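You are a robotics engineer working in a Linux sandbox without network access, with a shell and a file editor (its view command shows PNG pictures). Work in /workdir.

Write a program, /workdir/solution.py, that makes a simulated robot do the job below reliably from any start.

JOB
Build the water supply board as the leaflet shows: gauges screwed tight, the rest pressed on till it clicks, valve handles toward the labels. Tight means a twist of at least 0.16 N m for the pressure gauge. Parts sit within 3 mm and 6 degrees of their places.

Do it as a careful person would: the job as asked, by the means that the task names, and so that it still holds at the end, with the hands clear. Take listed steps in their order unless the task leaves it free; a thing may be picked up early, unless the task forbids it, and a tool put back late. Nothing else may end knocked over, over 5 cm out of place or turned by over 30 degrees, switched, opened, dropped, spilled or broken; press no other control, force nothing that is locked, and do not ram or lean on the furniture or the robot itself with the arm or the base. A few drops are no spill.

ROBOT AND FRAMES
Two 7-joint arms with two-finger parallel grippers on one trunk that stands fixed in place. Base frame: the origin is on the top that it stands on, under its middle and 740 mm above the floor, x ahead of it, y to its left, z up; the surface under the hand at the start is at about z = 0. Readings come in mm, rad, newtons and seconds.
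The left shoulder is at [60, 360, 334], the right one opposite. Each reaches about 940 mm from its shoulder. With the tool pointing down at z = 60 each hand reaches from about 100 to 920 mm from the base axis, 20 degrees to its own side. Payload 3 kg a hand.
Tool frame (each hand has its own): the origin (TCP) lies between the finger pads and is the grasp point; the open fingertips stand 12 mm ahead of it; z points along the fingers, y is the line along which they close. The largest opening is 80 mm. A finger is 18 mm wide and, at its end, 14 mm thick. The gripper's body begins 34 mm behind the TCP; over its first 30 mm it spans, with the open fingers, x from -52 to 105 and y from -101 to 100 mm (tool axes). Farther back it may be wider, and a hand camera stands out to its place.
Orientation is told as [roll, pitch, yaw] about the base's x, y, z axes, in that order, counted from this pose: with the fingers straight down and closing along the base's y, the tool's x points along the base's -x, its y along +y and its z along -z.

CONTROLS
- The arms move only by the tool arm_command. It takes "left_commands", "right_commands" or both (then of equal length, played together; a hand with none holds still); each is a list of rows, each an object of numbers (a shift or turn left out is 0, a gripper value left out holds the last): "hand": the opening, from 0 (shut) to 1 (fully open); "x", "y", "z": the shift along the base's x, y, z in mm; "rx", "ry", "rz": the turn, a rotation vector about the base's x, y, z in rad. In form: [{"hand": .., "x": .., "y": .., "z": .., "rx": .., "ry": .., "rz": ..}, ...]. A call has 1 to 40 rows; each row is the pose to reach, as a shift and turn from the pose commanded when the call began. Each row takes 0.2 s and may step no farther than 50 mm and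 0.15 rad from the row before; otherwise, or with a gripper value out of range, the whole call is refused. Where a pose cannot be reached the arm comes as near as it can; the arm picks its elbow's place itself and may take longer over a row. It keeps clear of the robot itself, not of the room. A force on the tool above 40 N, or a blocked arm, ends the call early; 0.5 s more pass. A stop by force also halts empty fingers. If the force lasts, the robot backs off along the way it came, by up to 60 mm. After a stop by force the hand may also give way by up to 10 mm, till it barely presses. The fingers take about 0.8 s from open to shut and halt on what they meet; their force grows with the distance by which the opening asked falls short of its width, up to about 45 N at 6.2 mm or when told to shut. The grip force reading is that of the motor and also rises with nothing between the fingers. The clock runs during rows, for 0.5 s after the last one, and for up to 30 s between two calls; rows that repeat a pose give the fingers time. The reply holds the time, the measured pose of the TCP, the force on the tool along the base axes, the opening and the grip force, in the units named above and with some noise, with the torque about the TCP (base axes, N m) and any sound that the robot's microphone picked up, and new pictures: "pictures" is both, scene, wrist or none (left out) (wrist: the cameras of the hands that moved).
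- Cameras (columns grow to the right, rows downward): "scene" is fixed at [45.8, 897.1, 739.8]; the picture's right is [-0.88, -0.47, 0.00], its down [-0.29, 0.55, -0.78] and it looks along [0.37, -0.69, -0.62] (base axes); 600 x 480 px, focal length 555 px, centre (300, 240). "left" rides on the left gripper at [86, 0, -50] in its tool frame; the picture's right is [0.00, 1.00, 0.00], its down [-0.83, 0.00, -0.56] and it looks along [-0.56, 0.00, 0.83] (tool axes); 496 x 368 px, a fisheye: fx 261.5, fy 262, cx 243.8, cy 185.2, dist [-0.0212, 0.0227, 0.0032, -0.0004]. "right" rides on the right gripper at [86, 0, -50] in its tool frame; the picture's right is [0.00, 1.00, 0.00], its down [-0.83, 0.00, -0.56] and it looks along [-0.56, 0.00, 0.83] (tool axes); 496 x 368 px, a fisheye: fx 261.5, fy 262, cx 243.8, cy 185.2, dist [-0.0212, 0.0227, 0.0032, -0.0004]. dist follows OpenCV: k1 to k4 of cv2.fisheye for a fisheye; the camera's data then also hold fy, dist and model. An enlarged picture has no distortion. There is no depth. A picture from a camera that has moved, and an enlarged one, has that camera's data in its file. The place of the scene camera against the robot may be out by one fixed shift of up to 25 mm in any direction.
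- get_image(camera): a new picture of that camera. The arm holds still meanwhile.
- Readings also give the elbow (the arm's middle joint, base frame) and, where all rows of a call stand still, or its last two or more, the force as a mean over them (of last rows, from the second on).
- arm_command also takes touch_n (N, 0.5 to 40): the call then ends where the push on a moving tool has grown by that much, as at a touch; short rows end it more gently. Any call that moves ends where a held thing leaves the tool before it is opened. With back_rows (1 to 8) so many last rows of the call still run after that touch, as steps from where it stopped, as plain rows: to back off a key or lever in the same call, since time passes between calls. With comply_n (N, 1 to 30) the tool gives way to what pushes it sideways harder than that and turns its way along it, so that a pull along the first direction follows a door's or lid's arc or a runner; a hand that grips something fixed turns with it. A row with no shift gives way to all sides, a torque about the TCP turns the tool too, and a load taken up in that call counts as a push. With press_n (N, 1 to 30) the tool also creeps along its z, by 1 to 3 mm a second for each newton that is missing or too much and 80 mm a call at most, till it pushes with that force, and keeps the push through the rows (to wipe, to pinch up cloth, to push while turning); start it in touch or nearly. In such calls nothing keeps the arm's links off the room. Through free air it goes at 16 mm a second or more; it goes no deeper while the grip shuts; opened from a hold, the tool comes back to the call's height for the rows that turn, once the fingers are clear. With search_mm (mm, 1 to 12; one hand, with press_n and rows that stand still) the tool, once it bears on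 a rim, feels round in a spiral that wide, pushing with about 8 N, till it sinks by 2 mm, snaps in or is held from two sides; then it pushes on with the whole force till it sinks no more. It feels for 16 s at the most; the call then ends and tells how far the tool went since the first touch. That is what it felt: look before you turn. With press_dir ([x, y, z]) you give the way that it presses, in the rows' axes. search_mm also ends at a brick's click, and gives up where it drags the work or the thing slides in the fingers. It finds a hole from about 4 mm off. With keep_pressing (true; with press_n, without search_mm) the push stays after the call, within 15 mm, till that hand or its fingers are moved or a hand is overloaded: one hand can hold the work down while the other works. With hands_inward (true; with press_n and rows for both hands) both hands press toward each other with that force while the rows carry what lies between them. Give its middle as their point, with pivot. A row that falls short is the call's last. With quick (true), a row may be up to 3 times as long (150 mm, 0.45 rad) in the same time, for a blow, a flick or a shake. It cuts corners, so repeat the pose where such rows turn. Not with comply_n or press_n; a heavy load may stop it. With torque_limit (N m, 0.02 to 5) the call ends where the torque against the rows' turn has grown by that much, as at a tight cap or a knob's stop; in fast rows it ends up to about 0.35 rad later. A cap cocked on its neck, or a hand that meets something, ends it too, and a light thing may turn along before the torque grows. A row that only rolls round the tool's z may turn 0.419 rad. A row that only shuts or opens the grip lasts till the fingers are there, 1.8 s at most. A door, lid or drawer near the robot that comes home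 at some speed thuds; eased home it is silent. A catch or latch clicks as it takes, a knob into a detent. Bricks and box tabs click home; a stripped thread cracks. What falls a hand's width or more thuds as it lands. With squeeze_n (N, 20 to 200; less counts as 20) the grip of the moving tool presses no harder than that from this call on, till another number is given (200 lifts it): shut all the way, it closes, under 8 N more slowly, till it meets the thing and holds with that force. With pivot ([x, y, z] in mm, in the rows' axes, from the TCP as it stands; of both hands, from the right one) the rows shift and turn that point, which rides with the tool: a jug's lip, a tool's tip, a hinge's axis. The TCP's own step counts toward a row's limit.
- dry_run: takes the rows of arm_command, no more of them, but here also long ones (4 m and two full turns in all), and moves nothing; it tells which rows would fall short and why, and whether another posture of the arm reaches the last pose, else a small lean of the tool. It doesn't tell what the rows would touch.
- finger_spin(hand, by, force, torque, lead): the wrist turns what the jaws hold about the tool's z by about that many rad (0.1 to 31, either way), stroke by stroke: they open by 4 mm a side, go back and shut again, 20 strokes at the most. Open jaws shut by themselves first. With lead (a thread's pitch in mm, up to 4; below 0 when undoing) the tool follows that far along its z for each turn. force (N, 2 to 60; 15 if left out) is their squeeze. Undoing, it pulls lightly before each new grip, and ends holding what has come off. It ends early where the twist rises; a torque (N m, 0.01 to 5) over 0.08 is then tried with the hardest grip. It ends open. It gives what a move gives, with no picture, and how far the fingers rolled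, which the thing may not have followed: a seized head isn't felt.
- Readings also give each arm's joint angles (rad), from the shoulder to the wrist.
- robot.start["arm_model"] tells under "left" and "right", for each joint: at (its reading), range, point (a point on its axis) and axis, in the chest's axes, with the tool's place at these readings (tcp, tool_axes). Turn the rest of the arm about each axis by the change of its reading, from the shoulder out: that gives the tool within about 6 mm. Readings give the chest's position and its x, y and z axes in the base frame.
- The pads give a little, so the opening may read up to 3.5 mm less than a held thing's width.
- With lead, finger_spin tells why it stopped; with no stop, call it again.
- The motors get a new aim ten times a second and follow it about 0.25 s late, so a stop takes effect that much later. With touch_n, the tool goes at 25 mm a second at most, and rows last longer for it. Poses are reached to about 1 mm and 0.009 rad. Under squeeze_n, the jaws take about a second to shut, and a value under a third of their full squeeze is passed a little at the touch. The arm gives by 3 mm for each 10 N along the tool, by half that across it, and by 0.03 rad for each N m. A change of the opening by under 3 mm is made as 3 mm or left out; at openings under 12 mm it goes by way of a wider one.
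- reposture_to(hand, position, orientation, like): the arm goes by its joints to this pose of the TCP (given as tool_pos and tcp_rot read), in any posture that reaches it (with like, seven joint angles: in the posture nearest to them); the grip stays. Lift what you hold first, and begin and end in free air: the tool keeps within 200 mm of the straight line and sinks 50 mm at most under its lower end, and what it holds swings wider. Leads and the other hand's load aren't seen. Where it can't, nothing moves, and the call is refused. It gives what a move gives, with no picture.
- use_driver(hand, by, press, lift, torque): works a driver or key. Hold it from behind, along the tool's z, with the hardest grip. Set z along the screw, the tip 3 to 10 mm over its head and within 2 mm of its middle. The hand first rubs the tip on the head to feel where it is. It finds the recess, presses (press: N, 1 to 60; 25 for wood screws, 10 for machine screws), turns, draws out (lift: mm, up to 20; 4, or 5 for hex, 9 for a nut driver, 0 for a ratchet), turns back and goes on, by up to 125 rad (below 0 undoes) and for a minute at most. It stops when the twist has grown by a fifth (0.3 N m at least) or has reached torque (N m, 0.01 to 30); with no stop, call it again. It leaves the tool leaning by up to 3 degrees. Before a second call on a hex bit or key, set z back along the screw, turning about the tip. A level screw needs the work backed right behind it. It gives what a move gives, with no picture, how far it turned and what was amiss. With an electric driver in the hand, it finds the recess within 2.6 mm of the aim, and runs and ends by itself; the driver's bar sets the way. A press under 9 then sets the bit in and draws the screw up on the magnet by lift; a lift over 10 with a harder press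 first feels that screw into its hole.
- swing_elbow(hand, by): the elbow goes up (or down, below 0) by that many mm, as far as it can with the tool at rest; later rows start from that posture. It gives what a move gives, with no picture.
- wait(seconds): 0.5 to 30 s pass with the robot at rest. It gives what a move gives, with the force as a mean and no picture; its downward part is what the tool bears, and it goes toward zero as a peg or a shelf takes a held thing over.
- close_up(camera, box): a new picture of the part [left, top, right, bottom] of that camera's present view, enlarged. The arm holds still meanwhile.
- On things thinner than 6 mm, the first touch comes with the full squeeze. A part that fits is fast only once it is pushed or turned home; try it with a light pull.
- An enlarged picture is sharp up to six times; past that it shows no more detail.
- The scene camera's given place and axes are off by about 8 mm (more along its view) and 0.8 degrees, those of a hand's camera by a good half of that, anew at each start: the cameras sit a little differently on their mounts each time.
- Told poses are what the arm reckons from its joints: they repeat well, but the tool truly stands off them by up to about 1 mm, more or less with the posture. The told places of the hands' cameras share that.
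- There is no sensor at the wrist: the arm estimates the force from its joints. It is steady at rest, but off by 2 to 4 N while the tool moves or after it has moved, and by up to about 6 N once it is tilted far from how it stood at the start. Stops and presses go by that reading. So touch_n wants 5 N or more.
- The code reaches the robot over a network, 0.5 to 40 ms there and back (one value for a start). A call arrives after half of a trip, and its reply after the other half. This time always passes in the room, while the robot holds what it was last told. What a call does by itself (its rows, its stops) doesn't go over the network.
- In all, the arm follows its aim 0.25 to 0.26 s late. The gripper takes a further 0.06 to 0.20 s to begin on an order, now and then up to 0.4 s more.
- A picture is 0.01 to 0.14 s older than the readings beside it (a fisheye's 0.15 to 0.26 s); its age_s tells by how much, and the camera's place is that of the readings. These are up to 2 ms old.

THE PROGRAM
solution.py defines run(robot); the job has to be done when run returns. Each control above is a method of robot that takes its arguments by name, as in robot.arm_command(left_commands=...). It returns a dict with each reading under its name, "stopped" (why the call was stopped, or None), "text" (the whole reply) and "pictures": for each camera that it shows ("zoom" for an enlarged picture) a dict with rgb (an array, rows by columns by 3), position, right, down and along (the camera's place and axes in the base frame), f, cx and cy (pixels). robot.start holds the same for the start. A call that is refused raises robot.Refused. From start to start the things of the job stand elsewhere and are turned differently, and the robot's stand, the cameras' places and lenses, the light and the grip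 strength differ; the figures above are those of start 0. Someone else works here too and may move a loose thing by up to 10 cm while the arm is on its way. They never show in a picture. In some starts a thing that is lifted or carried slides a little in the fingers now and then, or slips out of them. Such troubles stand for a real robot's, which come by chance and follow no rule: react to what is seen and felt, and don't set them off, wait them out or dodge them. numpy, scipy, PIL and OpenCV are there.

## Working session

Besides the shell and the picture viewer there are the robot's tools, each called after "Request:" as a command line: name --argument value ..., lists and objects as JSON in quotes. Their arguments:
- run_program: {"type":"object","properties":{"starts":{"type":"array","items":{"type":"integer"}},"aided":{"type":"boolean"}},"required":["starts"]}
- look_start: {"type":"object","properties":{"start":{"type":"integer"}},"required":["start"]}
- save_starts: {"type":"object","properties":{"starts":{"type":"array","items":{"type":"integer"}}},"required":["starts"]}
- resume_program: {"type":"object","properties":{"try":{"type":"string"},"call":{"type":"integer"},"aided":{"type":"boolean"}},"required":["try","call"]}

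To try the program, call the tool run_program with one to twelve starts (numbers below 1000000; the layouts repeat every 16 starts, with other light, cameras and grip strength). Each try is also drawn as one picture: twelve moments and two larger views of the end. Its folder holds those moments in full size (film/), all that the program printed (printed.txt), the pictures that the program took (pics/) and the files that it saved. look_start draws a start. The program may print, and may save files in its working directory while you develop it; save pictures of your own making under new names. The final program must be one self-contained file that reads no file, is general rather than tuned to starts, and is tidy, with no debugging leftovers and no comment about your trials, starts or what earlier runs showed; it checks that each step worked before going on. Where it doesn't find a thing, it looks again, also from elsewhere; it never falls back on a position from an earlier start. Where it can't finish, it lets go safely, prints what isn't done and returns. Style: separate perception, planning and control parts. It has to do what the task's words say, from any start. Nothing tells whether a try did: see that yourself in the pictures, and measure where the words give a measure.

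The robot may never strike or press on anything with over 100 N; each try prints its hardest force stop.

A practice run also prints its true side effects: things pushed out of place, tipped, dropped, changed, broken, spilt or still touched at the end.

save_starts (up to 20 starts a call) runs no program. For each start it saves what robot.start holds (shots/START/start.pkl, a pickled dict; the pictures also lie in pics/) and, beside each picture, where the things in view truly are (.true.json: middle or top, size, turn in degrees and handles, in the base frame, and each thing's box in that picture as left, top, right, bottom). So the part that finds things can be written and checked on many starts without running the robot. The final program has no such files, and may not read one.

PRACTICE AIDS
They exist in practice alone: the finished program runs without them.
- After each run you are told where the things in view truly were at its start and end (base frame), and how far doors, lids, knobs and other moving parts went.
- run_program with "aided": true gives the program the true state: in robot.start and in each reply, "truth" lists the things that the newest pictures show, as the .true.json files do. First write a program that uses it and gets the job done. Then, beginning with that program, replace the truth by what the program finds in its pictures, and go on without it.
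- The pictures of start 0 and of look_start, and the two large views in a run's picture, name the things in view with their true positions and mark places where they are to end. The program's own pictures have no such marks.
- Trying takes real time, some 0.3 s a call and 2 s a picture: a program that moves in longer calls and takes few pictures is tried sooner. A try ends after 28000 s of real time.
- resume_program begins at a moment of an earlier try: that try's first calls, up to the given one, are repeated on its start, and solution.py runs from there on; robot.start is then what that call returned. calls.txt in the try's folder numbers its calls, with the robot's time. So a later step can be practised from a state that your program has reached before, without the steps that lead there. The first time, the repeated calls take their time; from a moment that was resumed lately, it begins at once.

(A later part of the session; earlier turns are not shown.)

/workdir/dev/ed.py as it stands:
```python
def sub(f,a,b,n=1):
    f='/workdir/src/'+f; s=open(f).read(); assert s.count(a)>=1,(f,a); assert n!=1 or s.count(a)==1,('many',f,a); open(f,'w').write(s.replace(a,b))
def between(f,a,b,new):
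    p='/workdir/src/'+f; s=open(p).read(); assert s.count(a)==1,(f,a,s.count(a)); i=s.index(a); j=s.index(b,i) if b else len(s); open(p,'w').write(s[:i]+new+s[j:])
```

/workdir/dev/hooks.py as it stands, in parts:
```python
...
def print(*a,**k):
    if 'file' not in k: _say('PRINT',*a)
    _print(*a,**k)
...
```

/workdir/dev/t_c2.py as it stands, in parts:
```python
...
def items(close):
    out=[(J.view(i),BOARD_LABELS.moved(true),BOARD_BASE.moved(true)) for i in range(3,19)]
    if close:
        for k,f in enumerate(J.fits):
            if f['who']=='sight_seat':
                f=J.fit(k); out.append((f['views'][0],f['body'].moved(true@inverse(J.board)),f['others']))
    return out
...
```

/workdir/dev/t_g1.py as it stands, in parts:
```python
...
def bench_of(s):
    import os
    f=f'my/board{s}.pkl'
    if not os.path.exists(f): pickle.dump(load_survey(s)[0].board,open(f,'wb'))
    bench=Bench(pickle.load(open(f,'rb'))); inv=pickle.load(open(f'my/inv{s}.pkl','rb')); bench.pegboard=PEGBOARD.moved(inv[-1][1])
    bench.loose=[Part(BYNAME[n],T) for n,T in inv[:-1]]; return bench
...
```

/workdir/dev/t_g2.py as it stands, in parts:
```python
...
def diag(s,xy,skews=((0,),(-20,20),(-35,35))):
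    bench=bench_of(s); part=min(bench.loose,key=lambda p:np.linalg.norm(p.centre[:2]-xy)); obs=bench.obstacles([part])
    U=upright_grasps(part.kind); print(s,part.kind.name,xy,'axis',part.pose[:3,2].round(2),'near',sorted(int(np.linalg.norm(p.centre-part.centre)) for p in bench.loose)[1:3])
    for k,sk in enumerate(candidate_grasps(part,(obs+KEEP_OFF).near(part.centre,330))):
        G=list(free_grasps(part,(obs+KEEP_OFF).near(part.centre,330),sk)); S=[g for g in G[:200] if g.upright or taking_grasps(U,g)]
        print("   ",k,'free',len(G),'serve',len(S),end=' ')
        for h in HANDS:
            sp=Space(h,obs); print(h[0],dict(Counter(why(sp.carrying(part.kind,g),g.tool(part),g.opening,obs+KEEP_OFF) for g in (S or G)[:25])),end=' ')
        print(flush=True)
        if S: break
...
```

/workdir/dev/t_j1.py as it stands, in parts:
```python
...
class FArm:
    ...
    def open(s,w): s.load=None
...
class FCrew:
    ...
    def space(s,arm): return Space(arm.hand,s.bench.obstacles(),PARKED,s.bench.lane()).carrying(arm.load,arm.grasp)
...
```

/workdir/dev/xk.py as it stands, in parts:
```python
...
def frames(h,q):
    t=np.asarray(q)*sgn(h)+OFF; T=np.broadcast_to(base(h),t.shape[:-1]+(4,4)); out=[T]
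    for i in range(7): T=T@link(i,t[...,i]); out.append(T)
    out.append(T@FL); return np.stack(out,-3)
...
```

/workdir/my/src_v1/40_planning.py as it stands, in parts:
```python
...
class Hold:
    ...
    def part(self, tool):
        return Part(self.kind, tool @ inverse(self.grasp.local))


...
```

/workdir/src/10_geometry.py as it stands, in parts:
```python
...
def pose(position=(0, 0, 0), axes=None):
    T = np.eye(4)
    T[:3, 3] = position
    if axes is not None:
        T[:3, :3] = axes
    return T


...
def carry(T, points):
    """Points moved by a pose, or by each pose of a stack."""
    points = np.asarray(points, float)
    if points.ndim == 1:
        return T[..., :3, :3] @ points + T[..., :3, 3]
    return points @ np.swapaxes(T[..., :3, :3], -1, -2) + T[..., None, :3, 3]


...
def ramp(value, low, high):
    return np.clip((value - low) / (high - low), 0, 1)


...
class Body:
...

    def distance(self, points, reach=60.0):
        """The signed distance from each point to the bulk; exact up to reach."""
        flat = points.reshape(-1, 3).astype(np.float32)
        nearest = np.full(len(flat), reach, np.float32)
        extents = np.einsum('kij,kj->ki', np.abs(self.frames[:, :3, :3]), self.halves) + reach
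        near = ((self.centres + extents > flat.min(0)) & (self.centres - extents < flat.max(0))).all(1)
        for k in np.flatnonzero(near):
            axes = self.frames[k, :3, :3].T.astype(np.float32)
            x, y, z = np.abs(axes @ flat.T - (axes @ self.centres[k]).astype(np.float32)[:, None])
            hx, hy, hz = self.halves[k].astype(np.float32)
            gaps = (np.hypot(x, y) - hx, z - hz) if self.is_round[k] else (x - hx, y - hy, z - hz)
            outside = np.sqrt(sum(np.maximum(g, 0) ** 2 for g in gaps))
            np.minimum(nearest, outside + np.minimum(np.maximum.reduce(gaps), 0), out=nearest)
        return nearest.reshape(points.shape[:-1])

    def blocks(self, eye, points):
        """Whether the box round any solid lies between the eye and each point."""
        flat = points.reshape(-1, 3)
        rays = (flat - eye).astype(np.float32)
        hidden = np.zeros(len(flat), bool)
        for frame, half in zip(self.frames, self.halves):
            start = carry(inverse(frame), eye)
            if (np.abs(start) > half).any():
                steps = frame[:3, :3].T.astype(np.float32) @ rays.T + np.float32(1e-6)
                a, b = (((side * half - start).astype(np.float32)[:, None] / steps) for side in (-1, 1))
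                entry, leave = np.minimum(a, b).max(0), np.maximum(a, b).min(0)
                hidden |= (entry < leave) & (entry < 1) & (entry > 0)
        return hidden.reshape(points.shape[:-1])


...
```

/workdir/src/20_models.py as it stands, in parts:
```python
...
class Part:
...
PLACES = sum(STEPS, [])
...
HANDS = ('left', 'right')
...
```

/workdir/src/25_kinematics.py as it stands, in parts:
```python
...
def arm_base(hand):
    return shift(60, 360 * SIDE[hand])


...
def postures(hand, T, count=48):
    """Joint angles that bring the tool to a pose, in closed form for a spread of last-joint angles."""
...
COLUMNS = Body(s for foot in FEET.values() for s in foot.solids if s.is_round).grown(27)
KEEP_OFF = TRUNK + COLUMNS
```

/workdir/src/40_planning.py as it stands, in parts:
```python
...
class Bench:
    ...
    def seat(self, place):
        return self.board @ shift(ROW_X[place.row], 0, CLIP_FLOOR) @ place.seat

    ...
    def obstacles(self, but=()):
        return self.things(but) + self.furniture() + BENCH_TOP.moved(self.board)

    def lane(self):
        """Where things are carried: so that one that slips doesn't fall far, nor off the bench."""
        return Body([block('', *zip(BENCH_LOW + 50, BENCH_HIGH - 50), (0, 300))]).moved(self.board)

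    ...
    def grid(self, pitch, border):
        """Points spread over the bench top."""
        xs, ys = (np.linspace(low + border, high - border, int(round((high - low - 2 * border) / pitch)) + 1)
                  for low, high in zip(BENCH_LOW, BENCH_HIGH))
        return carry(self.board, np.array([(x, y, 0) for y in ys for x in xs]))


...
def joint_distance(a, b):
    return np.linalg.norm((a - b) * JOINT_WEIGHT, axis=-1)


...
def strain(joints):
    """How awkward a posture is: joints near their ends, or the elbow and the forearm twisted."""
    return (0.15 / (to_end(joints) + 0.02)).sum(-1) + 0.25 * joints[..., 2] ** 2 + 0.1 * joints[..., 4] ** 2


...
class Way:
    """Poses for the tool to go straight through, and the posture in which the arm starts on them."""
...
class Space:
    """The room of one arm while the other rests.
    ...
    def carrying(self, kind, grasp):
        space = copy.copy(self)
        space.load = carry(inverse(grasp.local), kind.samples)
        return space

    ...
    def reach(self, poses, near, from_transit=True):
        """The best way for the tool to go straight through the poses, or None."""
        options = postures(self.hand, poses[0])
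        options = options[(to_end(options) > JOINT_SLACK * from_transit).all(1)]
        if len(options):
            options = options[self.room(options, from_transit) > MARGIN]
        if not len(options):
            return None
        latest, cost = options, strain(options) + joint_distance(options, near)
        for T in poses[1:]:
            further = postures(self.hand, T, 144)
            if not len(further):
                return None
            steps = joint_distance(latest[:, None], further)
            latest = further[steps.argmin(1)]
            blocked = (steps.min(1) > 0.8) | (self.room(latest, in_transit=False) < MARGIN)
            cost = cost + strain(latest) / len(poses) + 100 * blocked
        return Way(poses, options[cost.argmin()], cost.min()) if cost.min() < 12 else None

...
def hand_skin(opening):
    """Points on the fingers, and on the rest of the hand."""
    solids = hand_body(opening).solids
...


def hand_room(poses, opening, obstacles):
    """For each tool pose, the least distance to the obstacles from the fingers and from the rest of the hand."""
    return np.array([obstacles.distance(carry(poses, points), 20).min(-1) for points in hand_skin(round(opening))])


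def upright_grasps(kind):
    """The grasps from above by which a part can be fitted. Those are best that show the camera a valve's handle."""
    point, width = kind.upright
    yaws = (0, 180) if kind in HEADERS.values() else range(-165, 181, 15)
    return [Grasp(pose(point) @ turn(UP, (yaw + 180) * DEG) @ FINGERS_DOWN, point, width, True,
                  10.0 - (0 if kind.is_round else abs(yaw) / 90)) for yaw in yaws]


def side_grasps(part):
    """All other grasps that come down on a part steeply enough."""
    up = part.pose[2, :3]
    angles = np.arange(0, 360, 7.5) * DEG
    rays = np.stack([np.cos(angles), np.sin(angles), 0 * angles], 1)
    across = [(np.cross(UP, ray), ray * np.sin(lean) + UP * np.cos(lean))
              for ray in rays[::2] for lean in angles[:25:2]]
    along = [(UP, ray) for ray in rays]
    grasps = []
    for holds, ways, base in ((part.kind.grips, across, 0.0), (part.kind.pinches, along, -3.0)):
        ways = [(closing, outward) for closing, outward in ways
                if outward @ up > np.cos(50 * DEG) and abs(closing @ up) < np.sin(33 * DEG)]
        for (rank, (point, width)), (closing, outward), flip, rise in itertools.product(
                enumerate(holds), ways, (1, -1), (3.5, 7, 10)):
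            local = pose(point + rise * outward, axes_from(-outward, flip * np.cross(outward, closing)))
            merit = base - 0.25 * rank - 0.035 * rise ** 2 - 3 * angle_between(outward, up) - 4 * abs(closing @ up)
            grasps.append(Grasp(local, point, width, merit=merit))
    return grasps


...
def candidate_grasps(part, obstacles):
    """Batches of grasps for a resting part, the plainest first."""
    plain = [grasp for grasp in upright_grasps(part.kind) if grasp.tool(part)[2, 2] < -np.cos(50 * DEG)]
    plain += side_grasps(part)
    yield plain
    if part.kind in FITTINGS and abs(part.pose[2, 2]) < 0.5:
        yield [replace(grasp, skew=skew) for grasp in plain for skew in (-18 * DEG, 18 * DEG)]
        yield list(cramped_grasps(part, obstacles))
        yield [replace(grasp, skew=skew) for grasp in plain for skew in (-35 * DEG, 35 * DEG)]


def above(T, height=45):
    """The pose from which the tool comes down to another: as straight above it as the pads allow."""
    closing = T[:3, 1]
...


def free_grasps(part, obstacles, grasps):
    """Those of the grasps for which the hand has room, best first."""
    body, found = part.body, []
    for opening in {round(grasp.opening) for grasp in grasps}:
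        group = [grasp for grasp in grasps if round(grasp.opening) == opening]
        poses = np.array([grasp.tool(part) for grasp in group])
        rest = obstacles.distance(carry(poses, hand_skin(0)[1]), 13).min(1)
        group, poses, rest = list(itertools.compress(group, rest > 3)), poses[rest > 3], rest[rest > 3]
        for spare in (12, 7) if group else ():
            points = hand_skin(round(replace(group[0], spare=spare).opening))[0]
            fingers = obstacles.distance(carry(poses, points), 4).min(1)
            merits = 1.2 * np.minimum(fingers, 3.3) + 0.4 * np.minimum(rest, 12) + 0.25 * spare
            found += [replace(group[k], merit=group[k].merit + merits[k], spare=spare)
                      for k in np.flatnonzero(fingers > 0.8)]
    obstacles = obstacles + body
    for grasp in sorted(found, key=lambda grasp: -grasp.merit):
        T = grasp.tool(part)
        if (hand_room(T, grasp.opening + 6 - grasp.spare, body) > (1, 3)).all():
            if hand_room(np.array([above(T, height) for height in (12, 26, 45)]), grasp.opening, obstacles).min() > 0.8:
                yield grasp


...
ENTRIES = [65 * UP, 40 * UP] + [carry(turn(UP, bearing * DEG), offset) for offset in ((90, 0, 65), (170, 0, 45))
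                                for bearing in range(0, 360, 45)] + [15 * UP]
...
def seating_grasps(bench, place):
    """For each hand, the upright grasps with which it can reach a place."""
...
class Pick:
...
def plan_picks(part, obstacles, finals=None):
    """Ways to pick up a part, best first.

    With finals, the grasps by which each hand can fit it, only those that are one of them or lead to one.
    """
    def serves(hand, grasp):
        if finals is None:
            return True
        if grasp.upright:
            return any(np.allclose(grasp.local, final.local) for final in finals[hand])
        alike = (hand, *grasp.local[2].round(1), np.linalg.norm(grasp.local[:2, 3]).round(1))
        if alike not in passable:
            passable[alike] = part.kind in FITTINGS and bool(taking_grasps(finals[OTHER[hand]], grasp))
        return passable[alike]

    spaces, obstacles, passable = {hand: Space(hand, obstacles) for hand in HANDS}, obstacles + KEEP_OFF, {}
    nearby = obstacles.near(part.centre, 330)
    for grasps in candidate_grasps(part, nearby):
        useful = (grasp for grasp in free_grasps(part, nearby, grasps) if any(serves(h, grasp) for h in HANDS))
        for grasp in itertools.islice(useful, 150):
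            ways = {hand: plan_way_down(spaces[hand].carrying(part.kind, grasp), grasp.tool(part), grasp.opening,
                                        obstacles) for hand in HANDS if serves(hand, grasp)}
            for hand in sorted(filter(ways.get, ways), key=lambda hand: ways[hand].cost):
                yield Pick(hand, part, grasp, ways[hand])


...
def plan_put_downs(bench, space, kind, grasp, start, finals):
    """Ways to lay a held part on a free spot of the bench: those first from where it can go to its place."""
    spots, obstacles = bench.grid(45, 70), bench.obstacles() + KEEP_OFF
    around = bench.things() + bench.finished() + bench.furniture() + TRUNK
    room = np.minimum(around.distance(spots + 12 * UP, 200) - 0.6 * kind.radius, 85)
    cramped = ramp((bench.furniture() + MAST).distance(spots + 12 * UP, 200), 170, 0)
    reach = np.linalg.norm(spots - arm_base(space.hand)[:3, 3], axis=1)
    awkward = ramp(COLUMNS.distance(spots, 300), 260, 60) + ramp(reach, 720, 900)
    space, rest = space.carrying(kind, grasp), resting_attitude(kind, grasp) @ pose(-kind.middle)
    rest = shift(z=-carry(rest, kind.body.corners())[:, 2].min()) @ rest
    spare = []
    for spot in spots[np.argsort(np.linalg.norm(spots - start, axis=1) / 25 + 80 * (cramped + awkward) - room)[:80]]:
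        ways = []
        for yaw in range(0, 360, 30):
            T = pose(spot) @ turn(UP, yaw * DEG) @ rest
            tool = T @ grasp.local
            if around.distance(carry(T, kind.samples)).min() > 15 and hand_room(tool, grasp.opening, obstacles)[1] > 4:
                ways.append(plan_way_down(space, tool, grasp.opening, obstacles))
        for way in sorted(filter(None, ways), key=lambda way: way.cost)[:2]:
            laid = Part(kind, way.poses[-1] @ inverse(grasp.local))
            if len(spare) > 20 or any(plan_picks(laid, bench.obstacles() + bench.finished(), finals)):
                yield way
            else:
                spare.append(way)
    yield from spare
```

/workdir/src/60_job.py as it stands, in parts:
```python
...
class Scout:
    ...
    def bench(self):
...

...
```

View /workdir/my/m0.png

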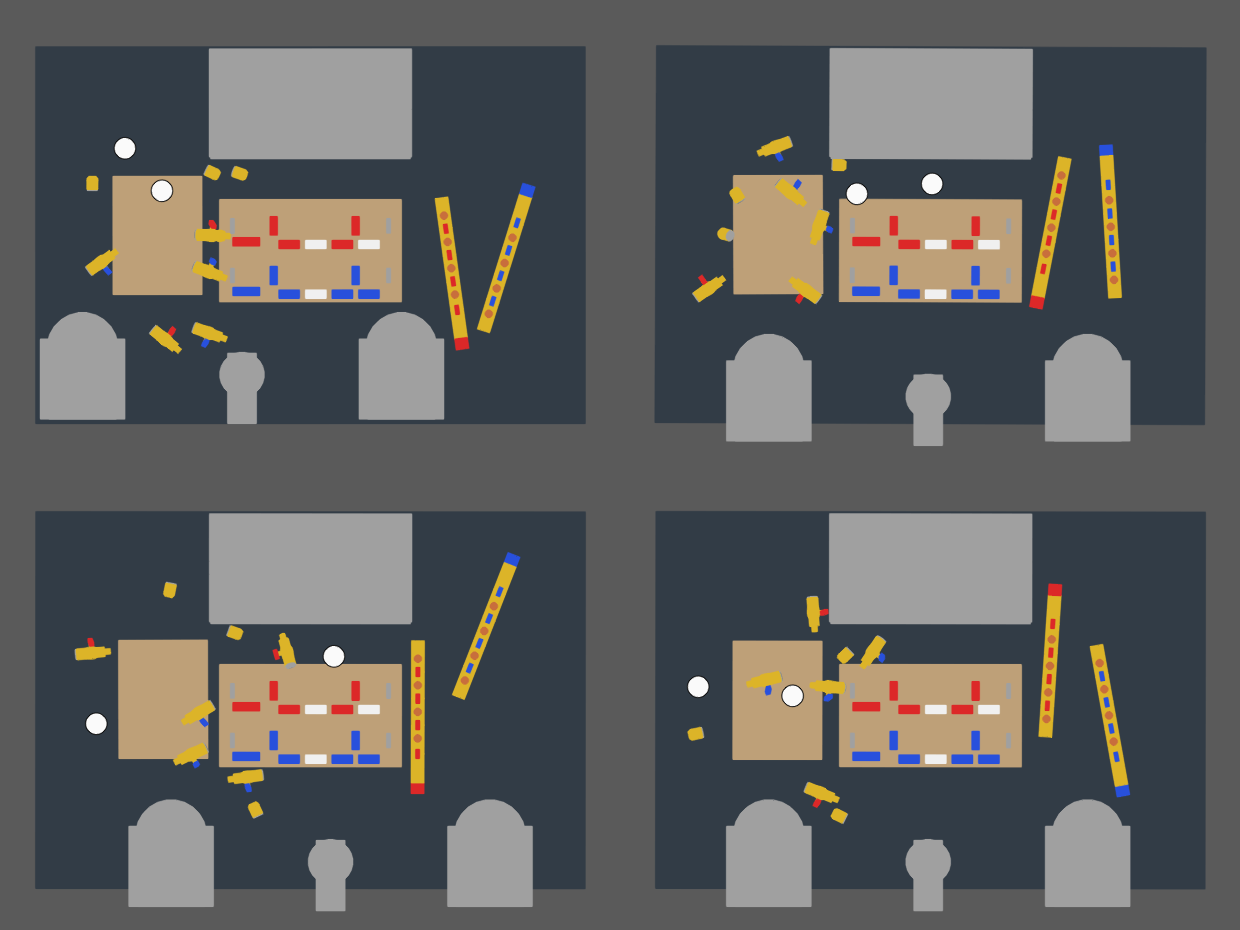

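```bash
cd /workdir; export OMP_NUM_THREADS=1 OPENBLAS_NUM_THREADS=1; cat > dev/prof.py <<'E'
import sys,cProfile,pstats,signal
sec=int(sys.argv[1]); sys.argv=sys.argv[2:]
def h(*a): raise KeyboardInterrupt
signal.signal(signal.SIGALRM,h); signal.alarm(sec); p=cProfile.Profile(); G={'__name__':'__main__'}
try: p.runctx(compile(open(sys.argv[0]).read(),sys.argv[0],'exec'),G,G)
except KeyboardInterrupt: pass
st=pstats.Stats(p); rows=sorted(((v[3],v[2],v[0],k[2]) for k,v in st.stats.items() if '/src/' in k[0]),reverse=True)[:22]
print(' | '.join(f'{n} {c:.0f}/{t:.0f}s x{k}' for c,t,k,n in rows))
E
python dev/prof.py 150 dev/t_j1.py 2 > my/a.txt 2>&1 & python dev/prof.py 150 dev/t_j1.py 11 > my/b.txt 2>&1; wait; tail -4 my/a.txt; tail -4 my/b.txt
```

```text
     pick blue header [ 263 -597] r UP w16+12 at[0, -12, 49] tilt0 m21.8
        put at [ 404. -613.   32.]
     pick blue header [ 404 -613] r UP w16+12 at[0, -12, 49] tilt0 m21.8
build 149/0s x1 | persist 149/0s x3 | plan_picks 136/0s x71 | <lambda> 120/0s x2 | fetch 120/0s x2 | make_room 109/0s x4 | <genexpr> 103/0s x281 | distance 101/57s x141558 | free_grasps 100/1s x27238 | put_down 91/0s x4 | plan_put_downs 90/0s x7 | hand_room 87/1s x66799 | picks 40/0s x28 | clear_board 29/0s x1 | plan_way_down 24/0s x529 | reach 23/0s x2019 | candidate_grasps 21/0s x120 | gets_shut_in 17/0s x16 | room 17/4s x2397 | <genexpr> 15/0s x3 | cramped_grasps 11/0s x325 | <genexpr> 10/10s x3121859
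     pick gauge [457 161] l UP w48+12 at[0, 0, 35] tilt0 m21.8
        put at [676. 406.  22.]
     pick blue valve [464 304] r side w24+12 at[1, 3, 14] tilt4 m11.0
build 150/0s x1 | persist 149/0s x7 | plan_picks 143/0s x64 | distance 118/81s x7408 | picks 107/0s x40 | <lambda> 94/0s x5 | fetch 93/0s x5 | make_room 82/0s x3 | candidate_grasps 70/0s x116 | <genexpr> 70/0s x128 | free_grasps 68/0s x430 | cramped_grasps 58/1s x780 | clear_board 56/0s x2 | hand_room 55/0s x1803 | <genexpr> 49/0s x4 | choose 39/0s x6 | <genexpr> 39/0s x10 | gets_shut_in 34/0s x26 | put_down 16/0s x3 | side_grasps 12/1s x39 | <genexpr> 12/12s x237184 | reach 8/0s x545
```

```bash
cd /workdir; export OMP_NUM_THREADS=1 OPENBLAS_NUM_THREADS=1; grep -i "setback\|header" my/a.txt | head; cat > /tmp/e6.py <<'E'
exec(open('/workdir/dev/ed.py').read())
between('10_geometry.py','    def distance(self, points, reach=60.0):','    def blocks(self, eye','''    def distance(self, points, reach=60.0):
        """The signed distance from each point to the bulk; exact up to reach."""
        flat = np.ascontiguousarray(points.reshape(-1, 3).T, np.float32)
        nearest = np.full(flat.shape[1], reach, np.float32)
        extents = np.einsum('kij,kj->ki', np.abs(self.frames[:, :3, :3]), self.halves) + reach
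        low, high = (self.centres - extents).astype(np.float32), (self.centres + extents).astype(np.float32)
        for k in np.flatnonzero(((high > flat.min(1, initial=np.inf)) & (low < flat.max(1, initial=-np.inf))).all(1)):
            close = np.flatnonzero(((flat > low[k, :, None]) & (flat < high[k, :, None])).all(0))
            if len(close):
                axes = self.frames[k, :3, :3].T.astype(np.float32)
                x, y, z = np.abs(axes @ (flat[:, close] - self.centres[k, :, None].astype(np.float32)))
                hx, hy, hz = self.halves[k].astype(np.float32)
                gaps = np.array((np.hypot(x, y) - hx, z - hz) if self.is_round[k] else (x - hx, y - hy, z - hz))
                gap = np.sqrt((np.maximum(gaps, 0) ** 2).sum(0)) + np.minimum(gaps.max(0), 0)
                nearest[close] = np.minimum(nearest[close], gap)
        return nearest.reshape(points.shape[:-1])

''')
P='40_planning.py'
between(P,'def hand_room(poses, opening, obstacles):','def upright_grasps','''def clearance(poses, points, obstacles, reach):
    """For each pose, the least distance from the points to the obstacles; below zero it is only rough."""
    room = obstacles.distance(carry(poses, points[::11]), reach).min(1)
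    room[room > 0] = obstacles.distance(carry(poses[room > 0], points), reach).min(1)
    return room


def hand_room(poses, opening, obstacles):
    """For each tool pose, the least distance to the obstacles from the fingers and from the rest of the hand."""
    rooms = [clearance(poses.reshape(-1, 4, 4), points, obstacles, 15) for points in hand_skin(round(opening))]
    return np.reshape(rooms, (2, *poses.shape[:-2]))


''')
sub(P,"rest = obstacles.distance(carry(poses, hand_skin(0)[1]), 13).min(1)","rest = clearance(poses, hand_skin(0)[1], obstacles, 13)")
sub(P,"fingers = obstacles.distance(carry(poses, points), 4).min(1)","fingers = clearance(poses, points, obstacles, 4)")
sub(P,'''def free_grasps(part, obstacles, grasps):
    """Those of the grasps for which the hand has room, best first."""''','''def free_grasps(part, obstacles, grasps, is_wanted):
    """Those of the grasps that are wanted and for which the hand has room, best first."""''')
sub(P,"    for grasp in sorted(found, key=lambda grasp: -grasp.merit):\n","    for grasp in filter(is_wanted, sorted(found, key=lambda grasp: -grasp.merit)):\n")
sub(P,'''        useful = (grasp for grasp in free_grasps(part, nearby, grasps) if any(serves(h, grasp) for h in HANDS))
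''','''        useful = free_grasps(part, nearby, grasps, lambda grasp: any(serves(hand, grasp) for hand in HANDS))
''')
sub(P,'''def side_grasps(part):
    """All other grasps that come down on a part steeply enough."""
    up = part.pose[2, :3]
''','''@lru_cache(maxsize=64)
def side_grasps(kind, up):
    """All other grasps that come down steeply enough on a part, in whose frame the vertical is up."""
''')
sub(P,"((part.kind.grips, across, 0.0), (part.kind.pinches, along, -3.0))","((kind.grips, across, 0.0), (kind.pinches, along, -3.0))")
sub(P,"plain += side_grasps(part)","plain += side_grasps(part.kind, tuple(part.pose[2, :3].round(2)))")
sub(P,"latest, cost = options, strain(options) + joint_distance(options, near)","latest, cost = options, strain(options)")
sub(P,"        return Way(poses, options[cost.argmin()], cost.min()) if cost.min() < 12 else None","""        cost = np.where(cost < 10, cost + joint_distance(options, near), np.inf)
        return Way(poses, options[cost.argmin()], cost.min()) if cost.min() < np.inf else None""")
sub(P,"spots, obstacles = bench.grid(45, 70), bench.obstacles() + KEEP_OFF","spots, obstacles, lane = bench.grid(45, 110), bench.obstacles() + KEEP_OFF, bench.lane()")
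sub(P,'''            tool = T @ grasp.local
            if around.distance(carry(T, kind.samples)).min() > 15 and hand_room(tool, grasp.opening, obstacles)[1] > 4:
''','''            tool, samples = T @ grasp.local, carry(T, kind.samples)
            if (around.distance(samples).min() > 15 and lane.distance(samples).max() < 1
                    and hand_room(tool, grasp.opening, obstacles)[1] > 4):
''')
sub(P,"if len(spare) > 20 or any(","if len(spare) > 11 or any(")
E
python /tmp/e6.py; sed -i 's/(obs+KEEP_OFF).near(part.centre,330),sk)/(obs+KEEP_OFF).near(part.centre,330),sk,bool)/' dev/t_g2.py
python dev/prof.py 250 dev/t_j1.py 2 > my/a.txt 2>&1 & python dev/prof.py 250 dev/t_j1.py 11 > my/b.txt 2>&1; wait; cat my/a.txt my/b.txt | grep -v "cost\|pick .*tilt[0-9]* m[0-9.]*$"
```

```text
     pick red header [ 228 -474] r side w16+12 at[0, -11, 49] tilt15 m10.5 e[90, 0, 65]
     pick red header [ -40 -705] r UP w16+12 at[0, -12, 49] tilt0 m21.8
  red header right cost 4.6 t 46
     pick blue header [ 263 -597] r UP w16+12 at[0, -12, 49] tilt0 m21.8
     pick blue header [ 404 -613] r UP w16+12 at[0, -12, 49] tilt0 m21.8
start 2 [ 280. -155.]
     pick end stop [454   5] l side w31+12 at[10, 3, 16] tilt36 m4.5 SKEW
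        put at [630. 267.  12.]
     pick red header [ 228 -474] r side w16+12 at[1, -12, 49] tilt15 m10.5 e[90, 0, 65]
        put at [ 540. -532.   32.]
        put at [ 405. -576.   32.]
        put at [ 495. -576.   32.]
        put at [ 495. -665.   32.]
        put at [ 405. -665.   32.]
        put at [ 495. -665.   32.]
Setback: no blue header could be gripped.
        put at [ 405. -665.   32.]
        put at [ 495. -665.   32.]
        put at [ 495. -576.   32.]
        put at [ 495. -665.   32.]
        put at [ 495. -576.   32.]
Setback: no blue header could be gripped.
     pick end stop [456  67] l side w24+12 at[6, 0, -2] tilt26 m2.5 SKEW e[64, 64, 65]
     pick red valve [ 83 166] r side w9+12 at[28, 13, 36] tilt16 m6.9 e[90, 0, 65]
start 2 done 6 t 80
build 81/0s x1 | persist 81/0s x10 | <lambda> 72/0s x8 | fetch 71/0s x8 | make_room 53/0s x12 | plan_picks 49/0s x260 | reach 43/1s x3894 | plan_way_down 40/0s x1347 | put_down 39/0s x12 | plan_put_downs 33/0s x24 | room 30/8s x4988 | picks 27/0s x96 | free_grasps 25/1s x912 | clearance 16/0s x9180 | distance 16/8s x36251 | plan_seatings 12/0s x341 | postures 12/4s x6709 | seating_grasps 11/0s x20 | <lambda> 11/0s x163941 | <genexpr> 10/0s x491123 | serves 10/2s x328582 | clear_board 10/0s x3
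start 11 [329.  -5.]
        put at [ 677. -428.   22.]
     pick end stop [454 432] l side w24+12 at[9, -2, 4] tilt25 m5.7 SKEW
        put at [681. 415.  22.]
        put at [ 453. -382.   15.]
     pick end stop [523 202] r side w31+12 at[6, -1, 16] tilt48 m6.6 SKEW
        put at [ 542. -471.   12.]
     pick red valve [236 284] r side w9+12 at[28, 17, 36] tilt4 m6.3 e[90, 0, 65]
     pick red valve [251 498] l side w24+12 at[1, 3, 14] tilt3 m11.0 e[64, 64, 65]
start 11 done 12 t 51
build 52/0s x1 | persist 52/0s x15 | <lambda> 43/0s x12 | fetch 41/0s x12 | plan_picks 28/0s x110 | reach 23/0s x1824 | picks 21/0s x78 | plan_way_down 16/0s x553 | room 15/3s x3723 | candidate_grasps 15/0s x174 | distance 15/8s x24625 | plan_seatings 13/0s x703 | clearance 12/0s x6389 | cramped_grasps 12/1s x1040 | seating_grasps 11/0s x16 | free_grasps 10/0s x174 | make_room 9/0s x4 | choose 9/0s x15 | <genexpr> 9/0s x27 | clear_board 9/0s x3 | plan_meetings 8/0s x16 | hand_room 8/0s x2907
```

```bash
cd /workdir; export OMP_NUM_THREADS=1 OPENBLAS_NUM_THREADS=1; cat > dev/t_g5.py <<'E'
import sys; argv=sys.argv; __name__='x'
exec(open('/workdir/dev/t_g1.py').read())
for s in map(int,argv[1:]):
    bench=bench_of(s); bench.loose=[]; out=[]
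    for place in PLACES:
        f=seating_grasps(bench,place); out.append(f"{len(f['left'])}/{len(f['right'])}")
        bench.fitted[place]=Part(place.kind,bench.seat(place))
    print(s,bench.board[:2,3].round(),*out,flush=True)
E
python dev/t_g5.py 2 1 0 5 8 15; python - <<'E'
import sys; sys.argv=['x']; __name__='x'
exec(open('/workdir/dev/t_g1.py').read())
b=bench_of(2); b.loose=[]; pl=PLACES[1]; sp=Space('right',b.obstacles())
for g in upright_grasps(pl.kind):
    T=b.seat(pl)@g.local; o=postures('right',T,144); print(T[:3,3],len(o),o[:,3].min() if len(o) else 0, sp.room(o,False).max(), strain(o).min(), hand_room(T,g.opening,b.obstacles()+KEEP_OFF))
    for off in ENTRIES[:3]+ENTRIES[4:6]:
        o=postures('right',pose(off)@above(T)); print('  ',off,len(o),o[:,3].min() if len(o) else 0,sp.carrying(pl.kind,g).room(o).max() if len(o) else 0)
E
```

```text
2 [ 280. -155.] 2/2 2/0 24/24 24/24 24/0 24/24 24/24 24/24 24/24 24/24 14/0 6/0
1 [ 330. -104.] 2/2 2/2 24/24 24/24 24/24 24/24 24/24 24/24 24/24 24/24 24/21 24/0
0 [330.  -5.] 2/2 2/2 24/24 24/24 24/24 24/24 24/24 24/24 24/24 24/24 24/24 24/24
5 [330.  95.] 2/2 2/2 24/24 24/24 24/24 24/24 0/24 24/24 24/24 24/24 24/24 24/24
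8 [330.  45.] 2/2 2/2 24/24 24/24 24/24 24/24 24/24 24/24 24/24 24/24 24/24 24/24
15 [330. -55.] 2/2 2/2 24/24 24/24 24/24 24/24 24/24 24/24 24/24 24/24 24/24 24/0
[ 223.85 -166.61   79.08] 90 2.6388742864882575 50.0 2.5776316791347726 [15. 15.]
   [ 0.  0. 65.] 2 3.028812788387004 -12.367568969726562
   [ 0.  0. 40.] 0 0 0
   [90.  0. 65.] 26 2.8229206150094805 50.0
   [ 0. 90. 65.] 26 2.804097242416381 50.0
   [-63.64  63.64  65.  ] 14 2.9562353951858373 11.04831314086914
[ 223.85 -166.61   79.08] 94 2.637132321350772 50.0 2.5073484409993654 [15. 15.]
   [ 0.  0. 65.] 3 3.017226412992711 -6.217735290527344
   [ 0.  0. 40.] 0 0 0
   [90.  0. 65.] 26 2.82584746500532 50.0
   [ 0. 90. 65.] 26 2.8011809373285717 50.0
   [-63.64  63.64  65.  ] 13 2.9591014259532855 10.537616729736328
```

```bash
cd /workdir; export OMP_NUM_THREADS=1 OPENBLAS_NUM_THREADS=1; cat > /tmp/e7.py <<'E'
exec(open('/workdir/dev/ed.py').read())
P='40_planning.py'
sub(P,'''    reach = np.linalg.norm(spots - arm_base(space.hand)[:3, 3], axis=1)
    awkward = ramp(COLUMNS.distance(spots, 300), 260, 60) + ramp(reach, 720, 900)
''','''    reach = {hand: np.linalg.norm(spots - arm_base(hand)[:3, 3], axis=1) for hand in HANDS}
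    takers = [hand for hand in HANDS if finals[hand]] or HANDS
    farthest = np.maximum(reach[space.hand], np.min([reach[hand] for hand in takers], 0))
    awkward = ramp(COLUMNS.distance(spots, 300), 260, 60) + 3 * ramp(farthest, 760, 1060)
''')
E
python /tmp/e7.py; (python dev/t_j1.py 2 7 9 10 12 14 1 0 > my/ga.txt 2>&1 &) ; python dev/t_j1.py 8 11 13 15 3 4 5 6 > my/gb.txt 2>&1; sleep 45; cat my/ga.txt my/gb.txt | grep -B1 "put at\|Setback\|done\|Error" | grep -v "cost\|^--" | sed 's/  */ /g' | awk '/put at/{printf " ->%s\n",substr($0,8);next} /pick/{printf "%s",$0;next}{print}' | cut -c1-120
```

```text
Still running in the background as job /tmp/bash_jobs.1000/5ebc93126576 (pid 6826).
```

```bash
cd /workdir; ps aux | grep t_j1 | head -3; cat > dev/sumj.sh <<'E'
cat "$@" | grep -B1 "put at\|Setback\|done\|Error" | grep -v "cost\|^--" | sed 's/  */ /g' | awk '/put at/{printf " ->%s\n",substr($0,8);next} /pick/{printf "%s",$0;next}{print}' | cut -c1-120
E
bash dev/sumj.sh my/ga.txt my/gb.txt
```

```text
agent     7092  0.0  0.0   4320  2696 ?        S    23:22   0:00 grep t_j1
 pick end stop [454 5] l side w31+12 at[10, 3, 16] tilt36 m4.5 SKEW -> [630. 267. 12.]
 pick red header [ 228 -474] r side w16+12 at[1, -12, 49] tilt15 m10.5 e[90, 0, 65] -> [ 540. -532. 32.]
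 pick blue header [ 263 -597] r UP w16+12 at[0, -12, 49] tilt0 m21.8 -> [ 270. -576. 32.]
 pick blue header [ 270 -576] r UP w16+12 at[0, -12, 49] tilt0 m21.8 e[90, 0, 65] -> [ 270. -576. 32.]
 pick blue header [ 270 -576] r UP w16+12 at[0, -12, 49] tilt0 m19.8 e[90, 0, 65] -> [ 270. -576. 32.]
 pick blue header [ 270 -576] r UP w16+12 at[0, -12, 49] tilt0 m21.8 -> [ 270. -576. 32.]
 pick blue header [ 270 -576] r side w16+12 at[0, -12, 50] tilt0 m11.3 -> [ 270. -576. 32.]
Setback: no blue header could be gripped.
 pick blue header [ 270 -576] r UP w16+12 at[0, -12, 49] tilt0 m21.8 e[90, 0, 65] -> [ 270. -576. 32.]
 pick blue header [ 270 -576] r side w16+12 at[0, -12, 50] tilt0 m11.3 -> [ 270. -576. 32.]
 pick blue header [ 270 -576] r UP w16+12 at[0, -12, 49] tilt0 m21.8 e[90, 0, 65] -> [ 270. -576. 32.]
 pick blue header [ 270 -576] r side w16+12 at[0, -12, 50] tilt0 m11.3 e[90, 0, 65] -> [ 270. -576. 32.]
 pick blue header [ 270 -576] r UP w16+12 at[0, -12, 49] tilt0 m19.8 e[90, 0, 65] -> [ 270. -576. 32.]
Setback: no blue header could be gripped.
start 2 done 6 t 84
 pick end stop [466 187] l side w31+12 at[10, 0, 16] tilt2 m2.0 SKEW -> [636. 416. 12.]
 pick red valve [147 242] r side w24+12 at[2, -8, 66] tilt34 m4.1 e[90, 0, 65] -> [ 455. -382. 16.]
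 pick red valve [559 251] l side w12+12 at[2, 9, 79] tilt19 m3.5 e[0, 90, 65] -> [636. 416. 16.]
 pick blue valve [468 121] l side w24+12 at[0, 10, 61] tilt13 m5.2 SKEW -> [636. 416. 16.]
start 7 done 12 t 73
 pick gauge [469 93] l side w44+12 at[4, 0, 22] tilt0 m8.3 -> [635. 406. 23.]
Setback: the end stop could not be gripped.
Setback: the end stop could not be gripped.
Setback: the end stop could not be gripped.
Setback: the end stop could not be gripped.
 pick red valve [148 230] r side w24+12 at[1, 3, 56] tilt4 m9.7 e[90, 0, 65] -> [ 410. -481. 15.]
 pick blue valve [723 242] l side w24+12 at[1, -3, 14] tilt3 m11.1 -> [635. 406. 15.]
 pick blue valve [635 406] l side w24+12 at[1, -3, 14] tilt4 m11.0 -> [635. 318. 15.]
 pick blue valve [635 318] l side w24+12 at[1, -3, 14] tilt4 m11.0 -> [680. 406. 15.]
 pick blue valve [680 406] l side w24+12 at[1, -3, 14] tilt4 m11.0 -> [590. 406. 15.]
 pick blue valve [590 406] l side w24+12 at[1, -3, 14] tilt4 m11.0 -> [635. 318. 15.]
Setback: no blue valve could be gripped.
 pick blue valve [635 318] l side w24+12 at[1, -3, 14] tilt4 m11.0 -> [635. 318. 15.]
start 9 done 10 t 552
 pick blue header [ 243 -566] r UP w16+12 at[0, -12, 49] tilt0 m21.8 e[-170, 0, 45] -> [ 269. -576. 32.]
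 pick blue header [ 269 -576] r UP w16+12 at[0, -12, 49] tilt0 m21.8 e[90, 0, 65] -> [ 269. -576. 32.]
 pick blue header [ 269 -576] r UP w16+12 at[0, -12, 49] tilt0 m19.8 e[90, 0, 65] -> [ 269. -576. 32.]
 pick blue header [ 269 -576] r side w16+12 at[0, -12, 50] tilt0 m11.3 -> [ 269. -576. 32.]
 pick blue header [ 269 -576] r UP w16+12 at[0, -12, 49] tilt0 m21.8 e[90, 0, 65] -> [ 269. -576. 32.]
Setback: no blue header could be gripped.
 pick blue header [ 269 -576] r side w16+12 at[0, -12, 50] tilt0 m11.3 -> [ 269. -576. 32.]
 pick blue header [ 269 -576] r UP w16+12 at[0, -12, 49] tilt0 m21.8 e[90, 0, 65] -> [ 269. -576. 32.]
 pick blue header [ 269 -576] r side w16+12 at[0, -12, 50] tilt0 m11.3 -> [ 269. -576. 32.]
 pick blue header [ 269 -576] r UP w16+12 at[0, -12, 49] tilt0 m19.8 e[90, 0, 65] -> [ 269. -576. 32.]
 pick blue header [ 269 -576] r side w16+12 at[0, -12, 50] tilt0 m11.3 e[90, 0, 65] -> [ 269. -576. 32.]
Setback: no blue header could be gripped.
start 10 done 6 t 69
 pick blue valve [465 97] l side w24+12 at[0, 7, 58] tilt2 m9.1 -> [682. 604. 16.]
 pick gauge [ 82 507] l side w48+12 at[-5, -1, 32] tilt45 m7.7 e[64, 64, 65] -> [ 408. -238. 21.]
start 12 done 12 t 39
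 pick end stop [518 62] l side w31+12 at[8, -3, 16] tilt42 m7.2 SKEW -> [636. 316. 12.]
 pick red header [ 456 -359] r side w16+12 at[0, -12, 50] tilt0 m11.3 e[-90, 0, 65] -> [ 544. -615. 32.]
 pick gauge [589 161] l side w48+12 at[-1, 2, 30] tilt30 m9.8 e[64, 64, 65] -> [636. 316. 22.]
 pick red valve [476 107] l side w24+12 at[0, 3, 5] tilt5 m10.2 -> [635. 511. 15.]
 pick end stop [517 216] r side w31+12 at[10, 2, 16] tilt42 m6.1 SKEW -> [ 500. -465. 12.]
 pick end stop [118 170] l side w31+7 at[7, -1, 16] tilt8 m5.4 e[90, 0, 65] -> [ 410. -287. 12.]
 pick gauge [464 -8] r side w48+12 at[0, -2, 39] tilt15 m7.9 -> [ 455. -332. 22.]
start 8 done 12 t 68
 pick gauge [480 -9] r UP w48+12 at[0, 0, 35] tilt0 m21.0 -> [ 677. -428. 22.]
 pick gauge [457 161] l UP w48+12 at[0, 0, 35] tilt0 m21.8 -> [681. 415. 22.]
 pick blue valve [464 304] r side w24+12 at[1, 3, 14] tilt4 m11.0 -> [ 453. -382. 15.]
 pick end stop [523 202] r side w31+12 at[6, -1, 16] tilt48 m6.6 SKEW -> [ 542. -471. 12.]
start 11 done 12 t 40
 pick gauge [485 -9] r side w48+12 at[3, 0, 25] tilt30 m8.2 -> [ 500. -526. 23.]
 pick blue header [ 199 -505] r side w16+12 at[1, -12, 49] tilt15 m10.5 e[90, 0, 65] -> [ 275. -615. 32.]
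start 13 done 12 t 34
```

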